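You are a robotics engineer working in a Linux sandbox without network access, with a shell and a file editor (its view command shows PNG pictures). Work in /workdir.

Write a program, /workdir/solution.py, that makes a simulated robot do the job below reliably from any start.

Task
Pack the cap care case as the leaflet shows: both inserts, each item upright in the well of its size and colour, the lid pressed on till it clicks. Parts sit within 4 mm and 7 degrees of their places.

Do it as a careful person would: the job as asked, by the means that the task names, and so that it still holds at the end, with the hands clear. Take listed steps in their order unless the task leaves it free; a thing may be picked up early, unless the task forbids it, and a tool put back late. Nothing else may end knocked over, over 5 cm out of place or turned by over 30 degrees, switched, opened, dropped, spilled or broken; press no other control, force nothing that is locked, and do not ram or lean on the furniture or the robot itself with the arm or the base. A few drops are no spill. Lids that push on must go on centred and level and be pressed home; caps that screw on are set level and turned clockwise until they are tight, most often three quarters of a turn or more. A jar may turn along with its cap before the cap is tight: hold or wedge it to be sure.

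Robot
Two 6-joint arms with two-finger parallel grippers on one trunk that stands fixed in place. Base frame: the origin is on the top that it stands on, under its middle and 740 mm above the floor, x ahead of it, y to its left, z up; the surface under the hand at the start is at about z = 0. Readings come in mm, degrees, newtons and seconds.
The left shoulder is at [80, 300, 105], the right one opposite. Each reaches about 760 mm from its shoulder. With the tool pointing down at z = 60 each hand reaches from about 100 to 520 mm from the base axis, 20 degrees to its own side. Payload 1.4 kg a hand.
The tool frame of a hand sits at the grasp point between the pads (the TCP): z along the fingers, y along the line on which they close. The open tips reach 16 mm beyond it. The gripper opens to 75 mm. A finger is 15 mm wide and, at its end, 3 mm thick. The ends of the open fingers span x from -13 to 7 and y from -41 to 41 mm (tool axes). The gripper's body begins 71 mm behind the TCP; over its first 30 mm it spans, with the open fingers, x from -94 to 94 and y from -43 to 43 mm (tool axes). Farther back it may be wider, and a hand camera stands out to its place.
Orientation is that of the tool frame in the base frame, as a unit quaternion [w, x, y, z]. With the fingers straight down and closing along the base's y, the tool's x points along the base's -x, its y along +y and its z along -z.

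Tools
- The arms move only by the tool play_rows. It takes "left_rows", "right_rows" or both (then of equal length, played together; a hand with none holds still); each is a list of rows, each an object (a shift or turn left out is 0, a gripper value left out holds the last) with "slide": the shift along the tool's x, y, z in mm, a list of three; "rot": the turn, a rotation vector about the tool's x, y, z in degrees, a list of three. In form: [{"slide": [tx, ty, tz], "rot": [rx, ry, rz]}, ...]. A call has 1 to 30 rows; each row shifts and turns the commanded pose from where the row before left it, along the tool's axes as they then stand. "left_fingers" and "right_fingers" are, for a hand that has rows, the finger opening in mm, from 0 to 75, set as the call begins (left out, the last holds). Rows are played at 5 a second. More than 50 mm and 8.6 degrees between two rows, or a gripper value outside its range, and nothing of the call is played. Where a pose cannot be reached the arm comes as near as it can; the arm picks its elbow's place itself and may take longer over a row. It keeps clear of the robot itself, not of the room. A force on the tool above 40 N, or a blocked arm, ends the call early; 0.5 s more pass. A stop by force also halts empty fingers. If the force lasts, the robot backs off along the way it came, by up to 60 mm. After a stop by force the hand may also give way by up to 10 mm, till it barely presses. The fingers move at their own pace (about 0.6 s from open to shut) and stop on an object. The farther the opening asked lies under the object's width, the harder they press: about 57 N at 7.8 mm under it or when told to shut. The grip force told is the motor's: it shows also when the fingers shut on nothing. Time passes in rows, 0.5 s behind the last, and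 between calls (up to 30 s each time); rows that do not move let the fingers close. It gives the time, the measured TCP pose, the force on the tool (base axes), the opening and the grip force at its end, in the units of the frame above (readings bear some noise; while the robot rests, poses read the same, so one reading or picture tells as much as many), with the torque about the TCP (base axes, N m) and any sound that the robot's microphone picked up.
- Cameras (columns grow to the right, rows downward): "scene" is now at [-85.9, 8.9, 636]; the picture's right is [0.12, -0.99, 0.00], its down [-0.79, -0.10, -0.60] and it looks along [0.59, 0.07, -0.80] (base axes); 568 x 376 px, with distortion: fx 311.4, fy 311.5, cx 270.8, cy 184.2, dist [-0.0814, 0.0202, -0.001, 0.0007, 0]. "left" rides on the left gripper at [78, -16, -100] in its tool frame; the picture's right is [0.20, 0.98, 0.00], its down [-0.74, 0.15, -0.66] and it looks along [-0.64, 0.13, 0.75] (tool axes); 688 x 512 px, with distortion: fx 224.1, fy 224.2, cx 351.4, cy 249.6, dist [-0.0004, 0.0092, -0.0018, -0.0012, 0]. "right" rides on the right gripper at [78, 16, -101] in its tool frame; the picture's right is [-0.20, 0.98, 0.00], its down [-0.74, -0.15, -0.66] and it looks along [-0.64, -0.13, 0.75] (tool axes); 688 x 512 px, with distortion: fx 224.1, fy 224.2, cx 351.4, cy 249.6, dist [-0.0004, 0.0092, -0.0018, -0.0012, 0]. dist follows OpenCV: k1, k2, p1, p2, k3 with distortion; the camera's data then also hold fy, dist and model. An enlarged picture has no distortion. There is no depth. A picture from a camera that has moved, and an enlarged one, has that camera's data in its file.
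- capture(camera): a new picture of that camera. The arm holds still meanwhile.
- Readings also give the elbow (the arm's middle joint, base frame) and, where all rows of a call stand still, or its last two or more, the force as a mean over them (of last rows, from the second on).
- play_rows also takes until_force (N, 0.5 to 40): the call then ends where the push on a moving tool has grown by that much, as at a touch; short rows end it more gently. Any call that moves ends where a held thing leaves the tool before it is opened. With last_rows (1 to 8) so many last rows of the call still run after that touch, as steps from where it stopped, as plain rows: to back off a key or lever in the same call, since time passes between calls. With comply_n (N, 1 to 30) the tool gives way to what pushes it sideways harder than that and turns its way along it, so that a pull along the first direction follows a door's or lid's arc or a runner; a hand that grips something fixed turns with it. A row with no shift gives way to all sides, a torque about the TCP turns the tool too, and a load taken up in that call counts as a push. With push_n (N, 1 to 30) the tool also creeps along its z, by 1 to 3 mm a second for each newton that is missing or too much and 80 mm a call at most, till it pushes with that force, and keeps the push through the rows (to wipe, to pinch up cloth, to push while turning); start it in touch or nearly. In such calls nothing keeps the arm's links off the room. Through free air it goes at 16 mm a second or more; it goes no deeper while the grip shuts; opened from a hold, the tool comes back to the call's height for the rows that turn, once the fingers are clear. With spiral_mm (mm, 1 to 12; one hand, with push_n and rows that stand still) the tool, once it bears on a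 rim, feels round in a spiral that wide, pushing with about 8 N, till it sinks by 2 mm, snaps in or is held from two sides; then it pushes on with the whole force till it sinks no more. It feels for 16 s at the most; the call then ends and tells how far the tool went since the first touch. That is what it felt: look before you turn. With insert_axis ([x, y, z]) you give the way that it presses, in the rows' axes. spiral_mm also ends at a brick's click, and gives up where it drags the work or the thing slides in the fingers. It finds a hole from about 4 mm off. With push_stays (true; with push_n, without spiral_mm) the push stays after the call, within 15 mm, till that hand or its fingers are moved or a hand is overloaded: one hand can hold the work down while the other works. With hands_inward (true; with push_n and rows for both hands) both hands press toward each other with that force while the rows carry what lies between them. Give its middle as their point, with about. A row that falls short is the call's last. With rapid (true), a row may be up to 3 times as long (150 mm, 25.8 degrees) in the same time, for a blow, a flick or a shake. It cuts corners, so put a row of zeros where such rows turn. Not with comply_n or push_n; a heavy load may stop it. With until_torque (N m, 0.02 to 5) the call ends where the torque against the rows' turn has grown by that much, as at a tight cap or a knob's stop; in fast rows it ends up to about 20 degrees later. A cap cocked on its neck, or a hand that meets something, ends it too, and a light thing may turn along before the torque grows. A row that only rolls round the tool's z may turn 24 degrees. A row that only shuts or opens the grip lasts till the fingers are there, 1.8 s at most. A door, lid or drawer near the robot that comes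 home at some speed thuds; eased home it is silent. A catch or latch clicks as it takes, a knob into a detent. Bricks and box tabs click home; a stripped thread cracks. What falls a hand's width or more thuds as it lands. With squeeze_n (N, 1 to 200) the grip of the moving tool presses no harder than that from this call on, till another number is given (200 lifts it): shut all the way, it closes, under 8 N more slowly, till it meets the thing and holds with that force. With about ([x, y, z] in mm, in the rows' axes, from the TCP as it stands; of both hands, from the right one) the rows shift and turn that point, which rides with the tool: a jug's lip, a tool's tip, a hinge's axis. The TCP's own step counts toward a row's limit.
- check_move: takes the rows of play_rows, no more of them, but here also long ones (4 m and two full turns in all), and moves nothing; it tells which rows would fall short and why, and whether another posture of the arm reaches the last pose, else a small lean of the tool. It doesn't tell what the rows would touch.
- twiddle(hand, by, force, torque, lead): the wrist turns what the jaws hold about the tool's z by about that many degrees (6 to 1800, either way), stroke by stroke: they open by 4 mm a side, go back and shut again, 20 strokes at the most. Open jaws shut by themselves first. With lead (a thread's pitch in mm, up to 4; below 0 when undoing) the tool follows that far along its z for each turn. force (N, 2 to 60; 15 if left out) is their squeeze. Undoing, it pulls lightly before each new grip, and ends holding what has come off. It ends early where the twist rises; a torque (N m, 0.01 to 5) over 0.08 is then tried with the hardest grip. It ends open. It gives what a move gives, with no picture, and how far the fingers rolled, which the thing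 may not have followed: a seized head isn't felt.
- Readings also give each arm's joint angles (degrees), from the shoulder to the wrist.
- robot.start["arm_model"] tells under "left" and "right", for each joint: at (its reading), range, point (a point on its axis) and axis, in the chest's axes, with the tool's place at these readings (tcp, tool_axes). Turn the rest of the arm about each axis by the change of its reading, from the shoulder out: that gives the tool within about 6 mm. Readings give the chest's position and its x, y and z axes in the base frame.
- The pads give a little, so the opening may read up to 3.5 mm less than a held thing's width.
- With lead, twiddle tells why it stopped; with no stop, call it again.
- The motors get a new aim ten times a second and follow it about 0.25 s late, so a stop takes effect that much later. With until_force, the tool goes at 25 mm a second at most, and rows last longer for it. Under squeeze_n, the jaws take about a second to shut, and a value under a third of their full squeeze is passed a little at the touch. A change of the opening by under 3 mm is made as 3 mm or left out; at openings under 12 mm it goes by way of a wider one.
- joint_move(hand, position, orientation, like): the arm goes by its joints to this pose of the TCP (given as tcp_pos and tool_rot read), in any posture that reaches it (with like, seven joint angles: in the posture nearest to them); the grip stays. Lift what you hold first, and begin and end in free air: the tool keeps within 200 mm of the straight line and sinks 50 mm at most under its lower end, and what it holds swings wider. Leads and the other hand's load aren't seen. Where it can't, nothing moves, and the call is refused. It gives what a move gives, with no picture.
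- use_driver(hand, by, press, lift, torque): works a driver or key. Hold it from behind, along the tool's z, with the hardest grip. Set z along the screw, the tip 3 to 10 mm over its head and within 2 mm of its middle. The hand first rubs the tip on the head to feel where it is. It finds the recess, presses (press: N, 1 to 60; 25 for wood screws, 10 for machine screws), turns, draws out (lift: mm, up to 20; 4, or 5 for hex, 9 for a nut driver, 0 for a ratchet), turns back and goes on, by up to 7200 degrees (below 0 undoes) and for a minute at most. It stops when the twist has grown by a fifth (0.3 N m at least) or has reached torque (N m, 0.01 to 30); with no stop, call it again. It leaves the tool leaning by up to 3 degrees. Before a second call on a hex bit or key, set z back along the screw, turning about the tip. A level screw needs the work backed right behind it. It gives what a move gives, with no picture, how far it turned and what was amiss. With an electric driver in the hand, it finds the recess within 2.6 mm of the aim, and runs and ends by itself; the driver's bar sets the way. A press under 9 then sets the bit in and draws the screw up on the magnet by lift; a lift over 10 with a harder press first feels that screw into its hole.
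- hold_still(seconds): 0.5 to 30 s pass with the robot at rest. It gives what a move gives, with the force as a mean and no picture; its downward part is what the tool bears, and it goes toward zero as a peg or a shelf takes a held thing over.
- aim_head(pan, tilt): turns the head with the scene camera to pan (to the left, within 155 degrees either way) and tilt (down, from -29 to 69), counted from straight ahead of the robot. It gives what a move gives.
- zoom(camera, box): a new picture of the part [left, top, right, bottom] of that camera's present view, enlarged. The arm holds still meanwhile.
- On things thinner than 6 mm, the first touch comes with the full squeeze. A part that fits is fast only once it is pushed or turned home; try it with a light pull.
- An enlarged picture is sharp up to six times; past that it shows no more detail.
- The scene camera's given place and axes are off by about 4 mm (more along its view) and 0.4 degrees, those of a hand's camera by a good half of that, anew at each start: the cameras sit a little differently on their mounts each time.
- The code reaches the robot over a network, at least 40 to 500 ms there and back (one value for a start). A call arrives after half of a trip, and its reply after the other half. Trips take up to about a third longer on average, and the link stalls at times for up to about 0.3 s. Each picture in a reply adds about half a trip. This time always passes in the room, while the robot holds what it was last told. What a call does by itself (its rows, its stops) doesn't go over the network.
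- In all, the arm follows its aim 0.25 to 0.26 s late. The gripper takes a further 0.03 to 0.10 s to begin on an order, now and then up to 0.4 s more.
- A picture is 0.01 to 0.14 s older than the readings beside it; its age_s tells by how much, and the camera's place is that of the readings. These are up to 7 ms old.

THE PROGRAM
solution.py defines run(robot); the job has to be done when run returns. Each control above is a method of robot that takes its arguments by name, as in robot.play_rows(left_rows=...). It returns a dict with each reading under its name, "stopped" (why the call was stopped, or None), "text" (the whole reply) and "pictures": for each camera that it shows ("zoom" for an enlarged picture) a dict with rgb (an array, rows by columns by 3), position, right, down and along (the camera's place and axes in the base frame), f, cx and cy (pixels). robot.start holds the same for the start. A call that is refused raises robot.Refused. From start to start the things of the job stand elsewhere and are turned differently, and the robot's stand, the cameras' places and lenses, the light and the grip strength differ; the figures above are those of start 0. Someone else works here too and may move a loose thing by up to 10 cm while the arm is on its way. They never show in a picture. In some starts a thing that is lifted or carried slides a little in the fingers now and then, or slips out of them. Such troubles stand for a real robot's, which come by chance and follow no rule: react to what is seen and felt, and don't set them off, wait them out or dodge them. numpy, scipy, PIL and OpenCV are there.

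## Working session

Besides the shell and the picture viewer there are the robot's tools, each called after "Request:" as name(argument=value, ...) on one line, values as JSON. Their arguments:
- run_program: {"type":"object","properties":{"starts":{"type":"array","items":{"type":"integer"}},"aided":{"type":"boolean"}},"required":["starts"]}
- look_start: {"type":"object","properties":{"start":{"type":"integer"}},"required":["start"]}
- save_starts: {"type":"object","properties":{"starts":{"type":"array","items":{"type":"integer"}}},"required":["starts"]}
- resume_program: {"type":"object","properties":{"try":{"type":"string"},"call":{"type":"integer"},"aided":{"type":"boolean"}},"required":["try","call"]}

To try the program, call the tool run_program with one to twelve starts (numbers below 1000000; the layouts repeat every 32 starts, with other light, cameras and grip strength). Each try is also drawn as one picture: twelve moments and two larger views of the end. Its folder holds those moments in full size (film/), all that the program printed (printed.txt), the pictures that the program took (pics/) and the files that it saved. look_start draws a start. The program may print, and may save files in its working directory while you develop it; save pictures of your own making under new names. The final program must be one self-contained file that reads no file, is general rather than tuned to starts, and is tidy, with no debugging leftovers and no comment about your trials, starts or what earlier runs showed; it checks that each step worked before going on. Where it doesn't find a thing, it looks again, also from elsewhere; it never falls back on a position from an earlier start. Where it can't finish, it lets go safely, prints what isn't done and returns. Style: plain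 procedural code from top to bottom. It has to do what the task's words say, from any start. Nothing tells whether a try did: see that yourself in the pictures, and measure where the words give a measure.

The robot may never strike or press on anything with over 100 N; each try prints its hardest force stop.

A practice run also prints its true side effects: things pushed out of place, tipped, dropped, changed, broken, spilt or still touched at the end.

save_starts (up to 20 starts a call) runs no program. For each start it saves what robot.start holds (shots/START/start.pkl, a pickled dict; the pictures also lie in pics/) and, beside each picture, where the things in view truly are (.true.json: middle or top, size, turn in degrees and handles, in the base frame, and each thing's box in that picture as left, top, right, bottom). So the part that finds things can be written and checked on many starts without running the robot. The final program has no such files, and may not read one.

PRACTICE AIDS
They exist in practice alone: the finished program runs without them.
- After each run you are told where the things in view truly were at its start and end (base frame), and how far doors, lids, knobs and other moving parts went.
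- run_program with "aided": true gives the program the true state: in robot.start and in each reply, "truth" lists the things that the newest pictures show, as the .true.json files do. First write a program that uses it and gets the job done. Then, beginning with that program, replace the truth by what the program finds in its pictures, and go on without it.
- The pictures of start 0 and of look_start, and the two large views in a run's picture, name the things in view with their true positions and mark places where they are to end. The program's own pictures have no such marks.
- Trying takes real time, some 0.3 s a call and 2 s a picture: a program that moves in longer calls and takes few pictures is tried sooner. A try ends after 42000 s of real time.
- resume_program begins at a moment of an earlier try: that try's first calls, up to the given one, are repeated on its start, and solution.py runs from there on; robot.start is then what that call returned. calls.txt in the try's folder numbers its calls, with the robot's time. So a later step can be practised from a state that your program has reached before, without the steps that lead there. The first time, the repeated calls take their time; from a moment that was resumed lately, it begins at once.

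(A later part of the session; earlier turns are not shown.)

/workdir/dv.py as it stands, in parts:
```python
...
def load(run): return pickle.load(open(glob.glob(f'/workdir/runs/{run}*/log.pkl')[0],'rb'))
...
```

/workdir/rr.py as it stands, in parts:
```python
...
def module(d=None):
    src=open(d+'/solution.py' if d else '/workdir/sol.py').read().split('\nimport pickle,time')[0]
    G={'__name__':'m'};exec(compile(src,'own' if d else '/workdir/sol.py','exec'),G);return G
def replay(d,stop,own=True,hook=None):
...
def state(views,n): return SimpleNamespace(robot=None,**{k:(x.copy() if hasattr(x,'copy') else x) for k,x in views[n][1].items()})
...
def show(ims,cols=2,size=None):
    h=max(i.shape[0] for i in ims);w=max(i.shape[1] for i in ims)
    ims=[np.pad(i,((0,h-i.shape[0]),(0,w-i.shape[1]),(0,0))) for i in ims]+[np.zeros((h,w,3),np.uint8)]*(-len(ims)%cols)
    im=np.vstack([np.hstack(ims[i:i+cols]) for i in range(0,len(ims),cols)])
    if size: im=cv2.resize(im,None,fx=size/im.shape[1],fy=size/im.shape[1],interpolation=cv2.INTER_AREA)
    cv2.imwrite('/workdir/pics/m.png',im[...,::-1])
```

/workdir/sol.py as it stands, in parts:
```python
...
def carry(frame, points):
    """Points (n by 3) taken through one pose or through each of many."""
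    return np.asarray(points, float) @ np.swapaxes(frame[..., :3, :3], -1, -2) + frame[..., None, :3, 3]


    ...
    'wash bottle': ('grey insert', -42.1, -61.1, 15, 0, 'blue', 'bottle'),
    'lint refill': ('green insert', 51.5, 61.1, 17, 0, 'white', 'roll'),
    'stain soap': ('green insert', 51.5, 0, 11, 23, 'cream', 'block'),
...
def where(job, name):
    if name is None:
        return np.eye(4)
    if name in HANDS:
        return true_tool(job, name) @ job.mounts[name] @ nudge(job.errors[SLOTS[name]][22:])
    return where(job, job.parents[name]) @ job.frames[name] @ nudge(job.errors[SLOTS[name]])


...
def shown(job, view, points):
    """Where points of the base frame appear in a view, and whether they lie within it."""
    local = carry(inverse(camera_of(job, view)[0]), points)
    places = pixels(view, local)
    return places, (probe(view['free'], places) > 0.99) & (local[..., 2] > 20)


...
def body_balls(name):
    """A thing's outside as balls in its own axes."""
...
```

View /workdir/pics/m.png

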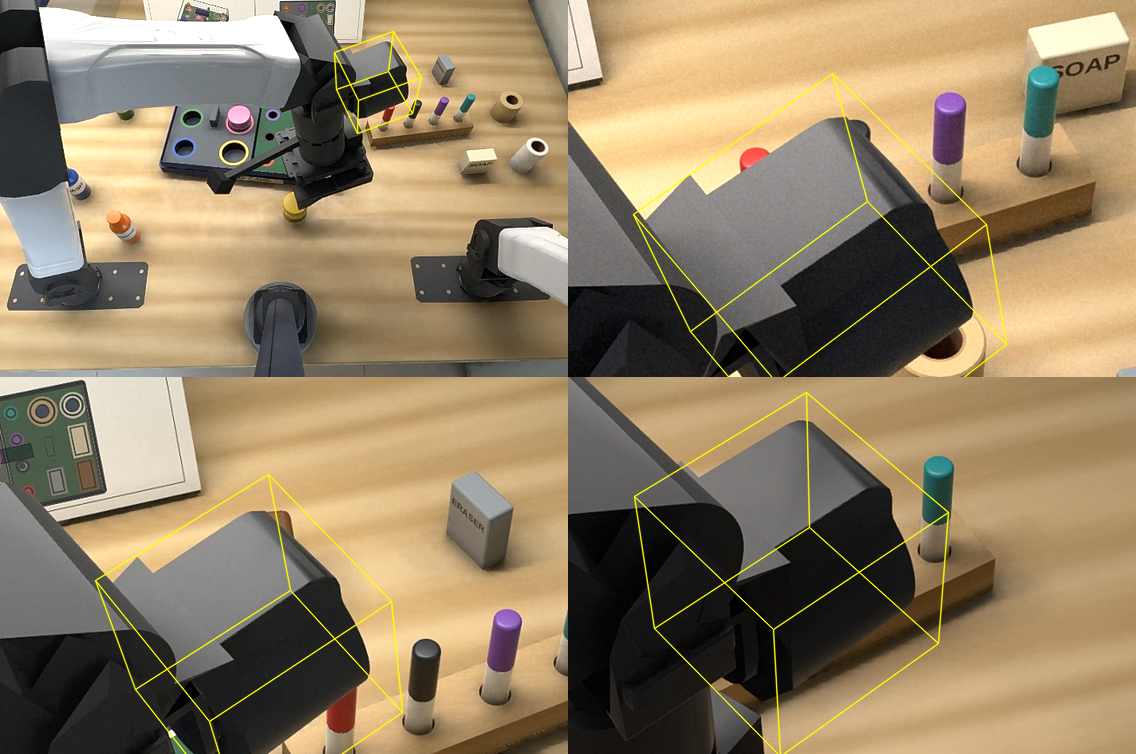

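```bash
cd /workdir && grep -h "lint" runs/037_start89/notes.txt | head -5 | cut -c1-200; cat > t.py <<'EOF'
from rr import *
S=SimpleNamespace(**module())
job,_,views=replay('039_start89',30)
st,T=pickle.load(open(sorted(glob.glob('runs/037_start89/snap*.pkl'),key=os.path.getmtime)[0],'rb'))
j=SimpleNamespace(**st);F=S.where(j,'lint refill');print(F[:3,3])
job,_,views=replay('039_start89',int(re.findall(r'\[(\d+)\] snap',open('runs/039_start89/notes.txt').read())[0]))
ims=[]
for n,(v,s,t) in views.items():
    jj=state(views,n);p,ok=S.shown(jj,v,S.carry(F,[[0,0,30]]))
    if ok[0]:
        im=np.uint8(np.clip(v['rgb']*1.4,0,255))
        for q in S.shown(jj,v,S.carry(F,S.body_balls('lint refill')[:,:3]))[0][::3]: cv2.circle(im,tuple(np.int32(q)),1,(255,0,0),-1)
        im=cv2.getRectSubPix(im,(300,260),tuple(map(float,p[0])));cv2.putText(im,f"{n} {v['camera']}",(5,20),0,.6,(0,255,0),2);ims.append(im)
show(ims,5)
EOF
python3 t.py
```

```text
[310] PLAN lint refill right  tilt -12 lean 0 w 34 cost 2.1 green insert [51.5 61.1 -0. ] 1s None [ 137.4 -363.5    0. ]
[312]   check right lint refill 0.91/1.0 [-3.4  1.5  0.  -0.   0.  -0. ] cam 0.8
[314]   check right lint refill 0.91/1.0 [-0.   0.4  0.   0.   0.  -0. ] cam 0.7
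[316]   check right lint refill 0.90/0.9 [ 0.1  0.2  0.   0.  -0.   0. ] cam 0.6
[321] PLAN lint refill right  tilt -0 lean 0 w 34 cost 4.8 green insert [51.5 61.1 -0. ] 0s None [ 134.1 -361.4    0. ]
[ 137.4 -363.5    0. ]
```

```bash
cd /workdir && ls && wc -l src/*.py
```

```text
a1.py
a2.pkl
a2.py
a3.py
big.py
build.sh
col.py
col2.py
ds.py
dv.py
dv2.py
e1.py
e10.py
e11.py
e12.py
e13.py
e14.py
e15.py
e16.py
e17.py
e18.py
e19.py
e2.py
e20.py
e3.py
e4.py
e5.py
e6.py
e7.py
e8.py
e9.py
e_tmp.py
ed.py
exp_lib.py
g1.py
g10.py
g11.py
g2.py
g3.py
g4.py
g5.py
g6.py
g7.py
g8.py
g9.py
gfit.pkl
gfit0.pkl
gfit1.pkl
guard.pkl
h1.py
h10.py
h11.py
h12.py
h13.py
h2.py
h3.py
h4.py
h5.py
h6.py
h7.py
h8.py
h9.py
k1.py
k2.py
kin.py
kin0.py
mont.py
mp.py
ns.sh
p.py
pics
resume.txt
rp.py
rr.py
runs
s1.py
shots
sol.py
solution.py
spy.py
src
src_035
src_038
start0
sv.py
t.py
t1.py
t2.py
t3.py
t4.py
tab.py
trk.py
wk.py
xl.py
   104 src/10_base.py
   263 src/20_shapes.py
   121 src/30_arm.py
   212 src/40_vision.py
   310 src/45_belief.py
   201 src/50_find.py
   144 src/55_clear.py
    86 src/60_move.py
   232 src/65_plan.py
    69 src/70_survey.py
   252 src/80_handle.py
   142 src/90_run.py
  2136 total
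```

```bash
cd /workdir && cat src/10_base.py src/20_shapes.py | cut -c1-200
```

```text
"""Pack the cap care case: inserts, jars, bottles, rolls and blocks, pens, lid.

Lengths are in mm and angles in degrees; a pose is a 4x4 matrix in the base frame.
"""
import itertools
from types import SimpleNamespace

import cv2
import numpy as np
from scipy.sparse.csgraph import dijkstra
from scipy.spatial import ConvexHull
from scipy.spatial.transform import Rotation

# ---------------------------------------------------------------- poses


def spin(axis, angle):
    """Rotation matrices about axis 0, 1 or 2; the angle may be an array."""
    angle = np.radians(angle)
    i, j = (axis + 1) % 3, (axis + 2) % 3
    rot = np.zeros(np.shape(angle) + (3, 3))
    rot[..., axis, axis] = 1
    rot[..., i, i] = rot[..., j, j] = np.cos(angle)
    rot[..., j, i] = np.sin(angle)
    rot[..., i, j] = -np.sin(angle)
    return rot


def pose(place=(0, 0, 0), rot=np.eye(3)):
    place, rot = np.asarray(place, float), np.asarray(rot, float)
    out = np.zeros(np.broadcast_shapes(place.shape[:-1], rot.shape[:-2]) + (4, 4))
    out[..., :3, :3] = rot
    out[..., :3, 3] = place
    out[..., 3, 3] = 1
    return out


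def standing(x, y, yaw=0.0, z=0.0):
    return pose(np.stack(np.broadcast_arrays(x, y, z), -1), spin(2, yaw))


def inverse(frame):
    rot = np.swapaxes(frame[..., :3, :3], -1, -2)
    return pose(-(rot @ frame[..., :3, 3:])[..., 0], rot)


def carry(frame, points):
    """Points (n by 3) taken through one pose or through each of many."""
    return np.asarray(points, float) @ np.swapaxes(frame[..., :3, :3], -1, -2) + frame[..., None, :3, 3]


def nudge(step):
    """The pose of a shift and a rotation vector (six numbers)."""
    step = np.asarray(step, float)
    rot = Rotation.from_rotvec(step[..., 3:].reshape(-1, 3), degrees=True).as_matrix()
    return pose(step[..., :3], rot.reshape(step.shape[:-1] + (3, 3)))


def step_of(frame):
    return np.concatenate([frame[..., :3, 3], Rotation.from_matrix(frame[..., :3, :3]).as_rotvec(degrees=True)], -1)


def adjoint(frame):
    """Turns a small step in the frame's own axes into the same step in the outer axes."""
    rot = frame[:3, :3]
    out = np.zeros((6, 6))
    out[:3, :3] = out[3:, 3:] = rot
    out[:3, 3:] = np.radians(np.cross(frame[:3, 3], rot.T).T)
    return out


def lifted(frame, height):
    return pose([0, 0, height]) @ frame


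def yaw_of(frame):
    return np.degrees(np.arctan2(frame[..., 1, 0], frame[..., 0, 0]))


def lean_of(frame):
    return np.degrees(np.arccos(np.clip(frame[..., 2, 2], -1, 1)))


def wrap(angle, period=360.0):
    return (angle + period / 2) % period - period / 2


def norm(vector):
    return np.linalg.norm(vector, axis=-1)


def unit(vector):
    return vector / np.maximum(norm(vector), 1e-9)[..., None]


def box_planes(low, high):
    return np.c_[np.vstack([np.eye(3), -np.eye(3)]), np.r_[high, np.negative(low)]]


def moved_planes(frame, planes):
    normals = planes[:, :3] @ frame[:3, :3].T
    return np.c_[normals, planes[:, 3] + normals @ frame[:3, 3]]


# ---------------------------------------------------------------- what the things look like

COLOURS = {
    'wood': (170, 135, 90), 'orange': (225, 115, 48), 'green': (88, 140, 82), 'blue': (75, 108, 170),
    'purple': (130, 80, 150), 'pink': (230, 130, 145), 'yellow': (235, 190, 58), 'teal': (52, 147, 142),
    'black': (52, 50, 48), 'red': (220, 68, 57), 'tan': (210, 170, 112), 'white': (240, 226, 203),
    'cream': (245, 220, 175), 'brown': (128, 85, 54), 'grey': (150, 145, 138), 'slate': (118, 116, 114),
    'felt': (64, 98, 67), 'navy': (62, 72, 98), 'hole': (40, 23, 11), 'dark': (36, 33, 30), 'rack': (185, 140, 85),
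    'steel': (125, 130, 150), 'paper': (185, 165, 140), 'print': (72, 72, 56),
}
SIDE_LIGHT = np.array([0.6, 0.54, 0.48])
UP = np.array([0.0, 0.0, 1.0])
INSERT_TOP, CASE_FLOOR, CASE_TOP, LID_TOP, LID_SEAT, RACK_TOP = 20.0, 6.0, 32.0, 72.0, 19.0, 24.0
BAYS = {'grey insert': -74.5, 'green insert': 74.5}
RIM = 4.2

# name: insert, x and y of the well, half sizes (a radius where the second is 0), colour, form
ITEMS = {
    'balm jar': ('grey insert', 42.1, 61.1, 19, 0, 'purple', 'jar'),
    'paste jar': ('grey insert', 42.1, 0, 19, 0, 'pink', 'jar'),
    'wax jar': ('grey insert', 42.1, -61.1, 19, 0, 'yellow', 'jar'),
    'proofer bottle': ('grey insert', -42.1, 61.1, 15, 0, 'orange', 'bottle'),
    'rinse bottle': ('grey insert', -42.1, 0, 15, 0, 'green', 'bottle'),
    'wash bottle': ('grey insert', -42.1, -61.1, 15, 0, 'blue', 'bottle'),
    'lint refill': ('green insert', 51.5, 61.1, 17, 0, 'white', 'roll'),
    'stain soap': ('green insert', 51.5, 0, 11, 23, 'cream', 'block'),
    'felt brush': ('green insert', 51.5, -61.1, 11, 23, 'brown', 'brush'),
    'sweatband tape': ('green insert', 0.3, 61.1, 20, 0, 'tan', 'roll'),
    'suede eraser': ('green insert', 0.3, -61.1, 9, 18, 'grey', 'block'),
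    'teal fabric pen': ('green insert', -50.5, 68.5, 7, 0, 'teal', 'pen'),
    'purple fabric pen': ('green insert', -50.5, 22.8, 7, 0, 'purple', 'pen'),
    'black fabric pen': ('green insert', -50.5, -22.8, 7, 0, 'black', 'pen'),
    'red fabric pen': ('green insert', -50.5, -68.5, 7, 0, 'red', 'pen'),
}


def contour(a, b, spacing, inset=0.0):
    """Points and outward normals round a circle (b = 0) or a rectangle, short of its corners by inset."""
    if b == 0:
        turn = np.linspace(0, 2 * np.pi, max(16, round(2 * np.pi * round(a) / spacing)), endpoint=False)
        normals = np.stack([np.cos(turn), np.sin(turn), 0 * turn], -1)
        return a * normals, normals
    points, normals = [], []
    for side, (out, half) in enumerate([(a, b), (b, a)] * 2):
        count = max(2, round(2 * round(half) / spacing))
        along = ((np.arange(count) + 0.5) / count * 2 - 1) * (half - inset)
        rot = spin(2, 90 * side)
        points.append(np.stack([out + 0 * along, along, 0 * along], -1) @ rot.T)
        normals.append(np.tile(rot[:, 0], (count, 1)))
    return np.vstack(points), np.vstack(normals)


def tone(colour, upward=1.0):
    """The tone of a colour on a face that looks upward by so much."""
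    light = SIDE_LIGHT + (1 - SIDE_LIGHT) * np.clip(upward, 0, 1)
    return np.log(light * colour + 20)


def add_edge(shape, points, face, other, across=None, radius=0.0, colours=None, weight=1.0):
    """An edge between two faces, or a change of colour on one face in the direction across."""
    face, other = np.broadcast_to(face, points.shape), np.broadcast_to(other, points.shape)
    across = unit(face + other) if across is None else np.broadcast_to(across, points.shape)
    along = unit(np.cross(face, across))
    contrast = unit(tone(COLOURS[colours[1]]) - tone(COLOURS[colours[0]])) if colours else np.zeros(3)
    rest = np.tile([*contrast, radius, weight], (len(points), 1))
    shape['edges'].append(np.hstack([points, along, across, face, other, rest]))


def add_spots(shape, points, normals, colour):
    shape['spots'].append(np.hstack(np.broadcast_arrays(points, normals, COLOURS[colour])))


def add_solid(shape, a, b, low, high, x=0.0, y=0.0):
    """An upright prism as the planes that bound it: a normal and an offset each."""
    sides = 16 if b == 0 else 4
    normals = np.vstack([spin(2, np.arange(sides) * 360 / sides)[:, :, 0], UP, -UP])
    reach = [a] * sides if b == 0 else [a, b, a, b]
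    shape['solids'].append(np.c_[normals, normals @ [x, y, 0] + [*reach, high, -low]])


def add_part(shape, a, b, low, high, radius, spacing, foot=True, crease=0.3):
    """A cylinder or box with rounded edges; its foot is left out where it stands on another part."""
    add_solid(shape, a, b, low, high)
    points, normals = contour(a - radius, b and b - radius, spacing, 1.0)
    add_edge(shape, points + (high - radius) * UP, UP, normals, radius=radius, weight=crease)
    if foot:
        add_edge(shape, points + (low + radius) * UP, -UP, normals, radius=radius, weight=crease)
    heights = np.linspace(low + radius + 1, high - radius - 1, max(2, round((high - low) / spacing)))
    if b == 0:
        shape['flanks'].append((a, heights))
    for sx, sy in itertools.product((-1, 1), (-1, 1)) if b else ():
        corner = np.array([sx * (a - radius), sy * (b - radius), 0])
        add_edge(shape, corner + heights[:, None] * UP, [sx, 0, 0], [0, sy, 0], radius=radius, weight=crease)


def add_band(shape, a, b, heights, colour):
    points, normals = contour(a, b, 9, 3)
    for height in heights:
        add_spots(shape, points + height * UP, normals, colour)


def add_stripe(shape, radius, height, below, above):
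    points, normals = contour(radius, 0, 2.5)
    add_edge(shape, points + height * UP, normals, normals, UP, colours=(below, above))


def add_top(shape, a, b, height, colour, spacing=5):
    add_spots(shape, contour(a, b, spacing)[0] + height * UP, UP, colour)


def new_shape(a, b, height, period, patch):
    """period: the turn after which it looks the same; patch: height, half sizes and colour of its top."""
    return dict(a=a, b=b, height=height, period=period, patch=patch, edges=[], flanks=[], spots=[], solids=[], clear=0,
                shrink=1.2, middle=height / 2 * UP, extent=norm([a, b, height / 2]))


def item_shape(a, b, colour, form):
    height = {'bottle': 77.5, 'pen': 80, 'roll': 60 if colour == 'white' else 42}.get(form, 44)
    shape = new_shape(a, b, height, 180 if b else 0, (height, a, b, colour))
    if form == 'jar':
        add_part(shape, a, 0, 0, height, 2.5, 2.5)
        add_top(shape, 13, 0, height, colour)
        add_band(shape, a, 0, (10, 36), colour)
        for level, colours in ((5.1, ('white', colour)), (27, (colour, 'white')), (30.6, ('white', colour))):
            add_stripe(shape, a, level, *colours)
    elif form == 'bottle':
        shape['patch'] = (height, 11, 0, colour)
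        add_part(shape, 15.1, 0, 0, 57.7, 5, 2.5, foot=False, crease=0)
        points, normals = contour(a - 1.5, 0, 2.5)
        add_edge(shape, points + 1.5 * UP, -UP, normals, radius=1.5, weight=0)
        add_part(shape, 10.3, 0, 63, height, 1.5, 2.5, foot=False)
        add_top(shape, 6, 0, height, colour)
        add_band(shape, 11, 0, (69,), colour)
        add_band(shape, a, 0, (12, 51), colour)
        add_band(shape, a, 0, (25, 43), 'white')
        add_stripe(shape, a, 23, colour, 'white')
        add_stripe(shape, a, 49, 'white', colour)
    elif form == 'pen':
        add_part(shape, 6.9, 0, 0, height, 2, 2.0, crease=0)
        add_top(shape, 2, 0, height, colour)
        add_band(shape, a, 0, (56, 70), colour)
        add_band(shape, a, 0, (12, 30, 40), 'white')
        add_stripe(shape, a, 46.2, 'white', colour)
    elif form == 'roll':
        shape['patch'] = (height, 9, 0, 'hole')
        add_part(shape, a, 0, 0, height, 1.4, 2.5)
        points, normals = contour(10, 0, 2.0)
        add_edge(shape, points + height * UP, UP, UP, normals, colours=('hole', colour))
        add_top(shape, 5, 0, height, 'hole')
        add_top(shape, a / 2 + 5.5, 0, height, colour, 4)
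        add_band(shape, a, 0, (15, height - 12), colour)
    elif form == 'block':
        add_part(shape, a, b, 0, height, 1.5, 2.5, crease=0.5)
        add_top(shape, a / 2, b - 5, height, colour)
        add_band(shape, a, b, (12, 38), colour)
    else:
        shape['shrink'] = 2.0
        add_part(shape, a, b, 21.3, height, 6, 2.5, foot=False, crease=0)
        add_part(shape, a - 1, b - 1, 0, 21.3, 2.0, 4.0, crease=0)
        add_top(shape, a / 2, b - 6, height, colour)
        add_band(shape, a, b, (33,), colour)
        add_band(shape, a - 1, b - 1, (10,), 'dark')
    return shape


def insert_shape(name, body):
    """A slab with a handle in its middle and a coloured rim round each well."""
    shape = new_shape(72, 92, 42, 360, (INSERT_TOP, 72, 92, body))
    add_part(shape, 72, 92, 0, INSERT_TOP, 0.0, 9.0)
    add_solid(shape, 6, 16, INSERT_TOP, 42)
    for insert, x, y, a, b, colour, _ in ITEMS.values():
        if insert != name:
            continue
        for grow, colours in ((1, ('dark', colour)), (1 + RIM, (colour, body))):
            points, normals = contour(a + grow, b and b + grow, 4.0, 1.0)
            inside = np.abs(points[:, 0] + x) < 71
            add_edge(shape, points[inside] + [x, y, INSERT_TOP], UP, UP, normals[inside], colours=colours)
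        points = contour(a + 1 + RIM / 2, b and b + 1 + RIM / 2, 10)[0]
        add_spots(shape, points + [x, y, INSERT_TOP], UP, colour)
    for x, y in itertools.product((-17 if body == 'slate' else -32, -68), range(-80, 81, 16)):
        add_spots(shape, np.array([[x, y, INSERT_TOP]]), UP, body)
    return shape


def case_shape():
    """A base with a ledge for the lid, a tapering lip with a bright top, and a rib between the bays."""
    shape = new_shape(154, 99, CASE_TOP, 180, (CASE_TOP / 2, 154, 99, 'navy'))
    shape['shrink'] = 0.9
    ledge, rib = 18.5, 16.2
    for sign in (-1, 1):
        add_solid(shape, 1.5, 95.7, 0, CASE_TOP, x=sign * 149)
        add_solid(shape, 150.5, 1.5, 0, CASE_TOP, y=sign * 94.2)
        add_solid(shape, 3.25, 99, 0, ledge, x=sign * 150.75)
        add_solid(shape, 154, 3.15, 0, ledge, y=sign * 95.85)
    add_solid(shape, 1.3, 92.6, 0, rib)
    points, normals = contour(153.8, 98.6, 7, 8)
    add_edge(shape, points, -UP, normals, weight=0)
    add_edge(shape, points + ledge * UP, UP, normals, weight=0.3)
    points, normals = contour(148.6, 93.75, 6, 5)
    taper = unit(normals + 0.65 * UP)
    add_edge(shape, points - 0.45 * normals + CASE_TOP * UP, UP, UP, normals, colours=('navy', 'steel'), weight=0.7)
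    add_edge(shape, points + 0.45 * normals + CASE_TOP * UP, taper, taper, normals, colours=('steel', 'navy'), weight=0.7)
    add_edge(shape, points + 0.45 * normals + CASE_TOP * UP, UP, taper, weight=0)
    add_edge(shape, points + 1.9 * normals + (CASE_TOP - 2.3) * UP, taper, normals, weight=0)
    points, normals = contour(147.4, 92.6, 9, 6)
    add_edge(shape, points + CASE_FLOOR * UP, UP, UP, normals, weight=0.3)
    points, normals = contour(1.3, 90, 7)
    sides = normals[:, 0] ** 2 > 0.5
    add_edge(shape, points[sides] + rib * UP, UP, normals[sides], weight=0)
    for x in (-120, -75, -30, 30, 75, 120):
        add_spots(shape, np.array([[x, y, CASE_FLOOR] for y in (-70, -25, 25, 70)], float), UP, 'navy')
    return shape


def lid_shape():
    """A clear box that tapers toward its top, with a handle."""
    shape = new_shape(154, 99, 94, 180, (94, 45, 12, 'navy'))
    shape['clear'], shape['shrink'] = 1, 1.6
    add_part(shape, 152.5, 97.4, 0, 71, 0.0, 6.0, foot=False, crease=0.15)
    points, normals = contour(154, 99, 6, 5)
    add_edge(shape, points, -UP, normals, weight=0)
    add_part(shape, 45, 12, LID_TOP, 94, 4.5, 2.5, crease=0)
    add_top(shape, 34, 4, 94, 'navy')
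    add_band(shape, 45, 12, (86,), 'navy')
    return shape


def rack_shape():
    shape = new_shape(90, 20, RACK_TOP, 180, None)
    add_part(shape, 90, 20, 0, RACK_TOP, 0.0, 5.0, crease=1.0)
    add_top(shape, 85, 15, RACK_TOP, 'rack', 15)
    return shape


def leaflet_shape():
    """A board that leans back; its own origin lies under the dark picture at its lower right."""
    board = pose([-23.5, 100, 0], spin(1, -60))
    shape = new_shape(75, 210, 257, 360, (40, 22, 52, 'print'))
    shape['middle'] = carry(board, [[148.5, 0, 0]])[0]
    face = board[:3, 2]
    shape['solids'].append(moved_planes(board, box_planes((-3, -210, -12), (297, 210, 0))))
    points, normals = contour(148.5, 210, 12, 4)
    low = points[:, 0] < 0
    add_edge(shape, carry(board, points[low] + [148.5, 0, 0]), face, face, normals[low] @ board[:3, :3].T, weight=0.5)
    points, normals = contour(34.2, 53.5, 5, 2)
    add_edge(shape, carry(board, points + [46.3, -101, 0]), face, face, normals @ board[:3, :3].T, colours=('print', 'paper'))
    for x, y in itertools.product((25, 47, 69), (-140, -115, -85, -60)):
        add_spots(shape, carry(board, [[x, y, 0]]), UP, 'print')
    for x, y in itertools.product((20, 45, 70), (-185, -25, 25, 180)):
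        add_spots(shape, carry(board, [[x, y, 0]]), UP, 'paper')
    return shape


def stacked(shape):
    return {**shape, 'edges': np.vstack(shape['edges']), 'spots': np.vstack(shape['spots'])}


SHAPES = {name: stacked(shape) for name, shape in {
    **{name: item_shape(*row[3:]) for name, row in ITEMS.items()},
    'grey insert': insert_shape('grey insert', 'slate'), 'green insert': insert_shape('green insert', 'felt'),
    'care case': case_shape(), 'case lid': lid_shape(), 'pen rack': rack_shape(), 'leaflet': leaflet_shape()}.items()}
```

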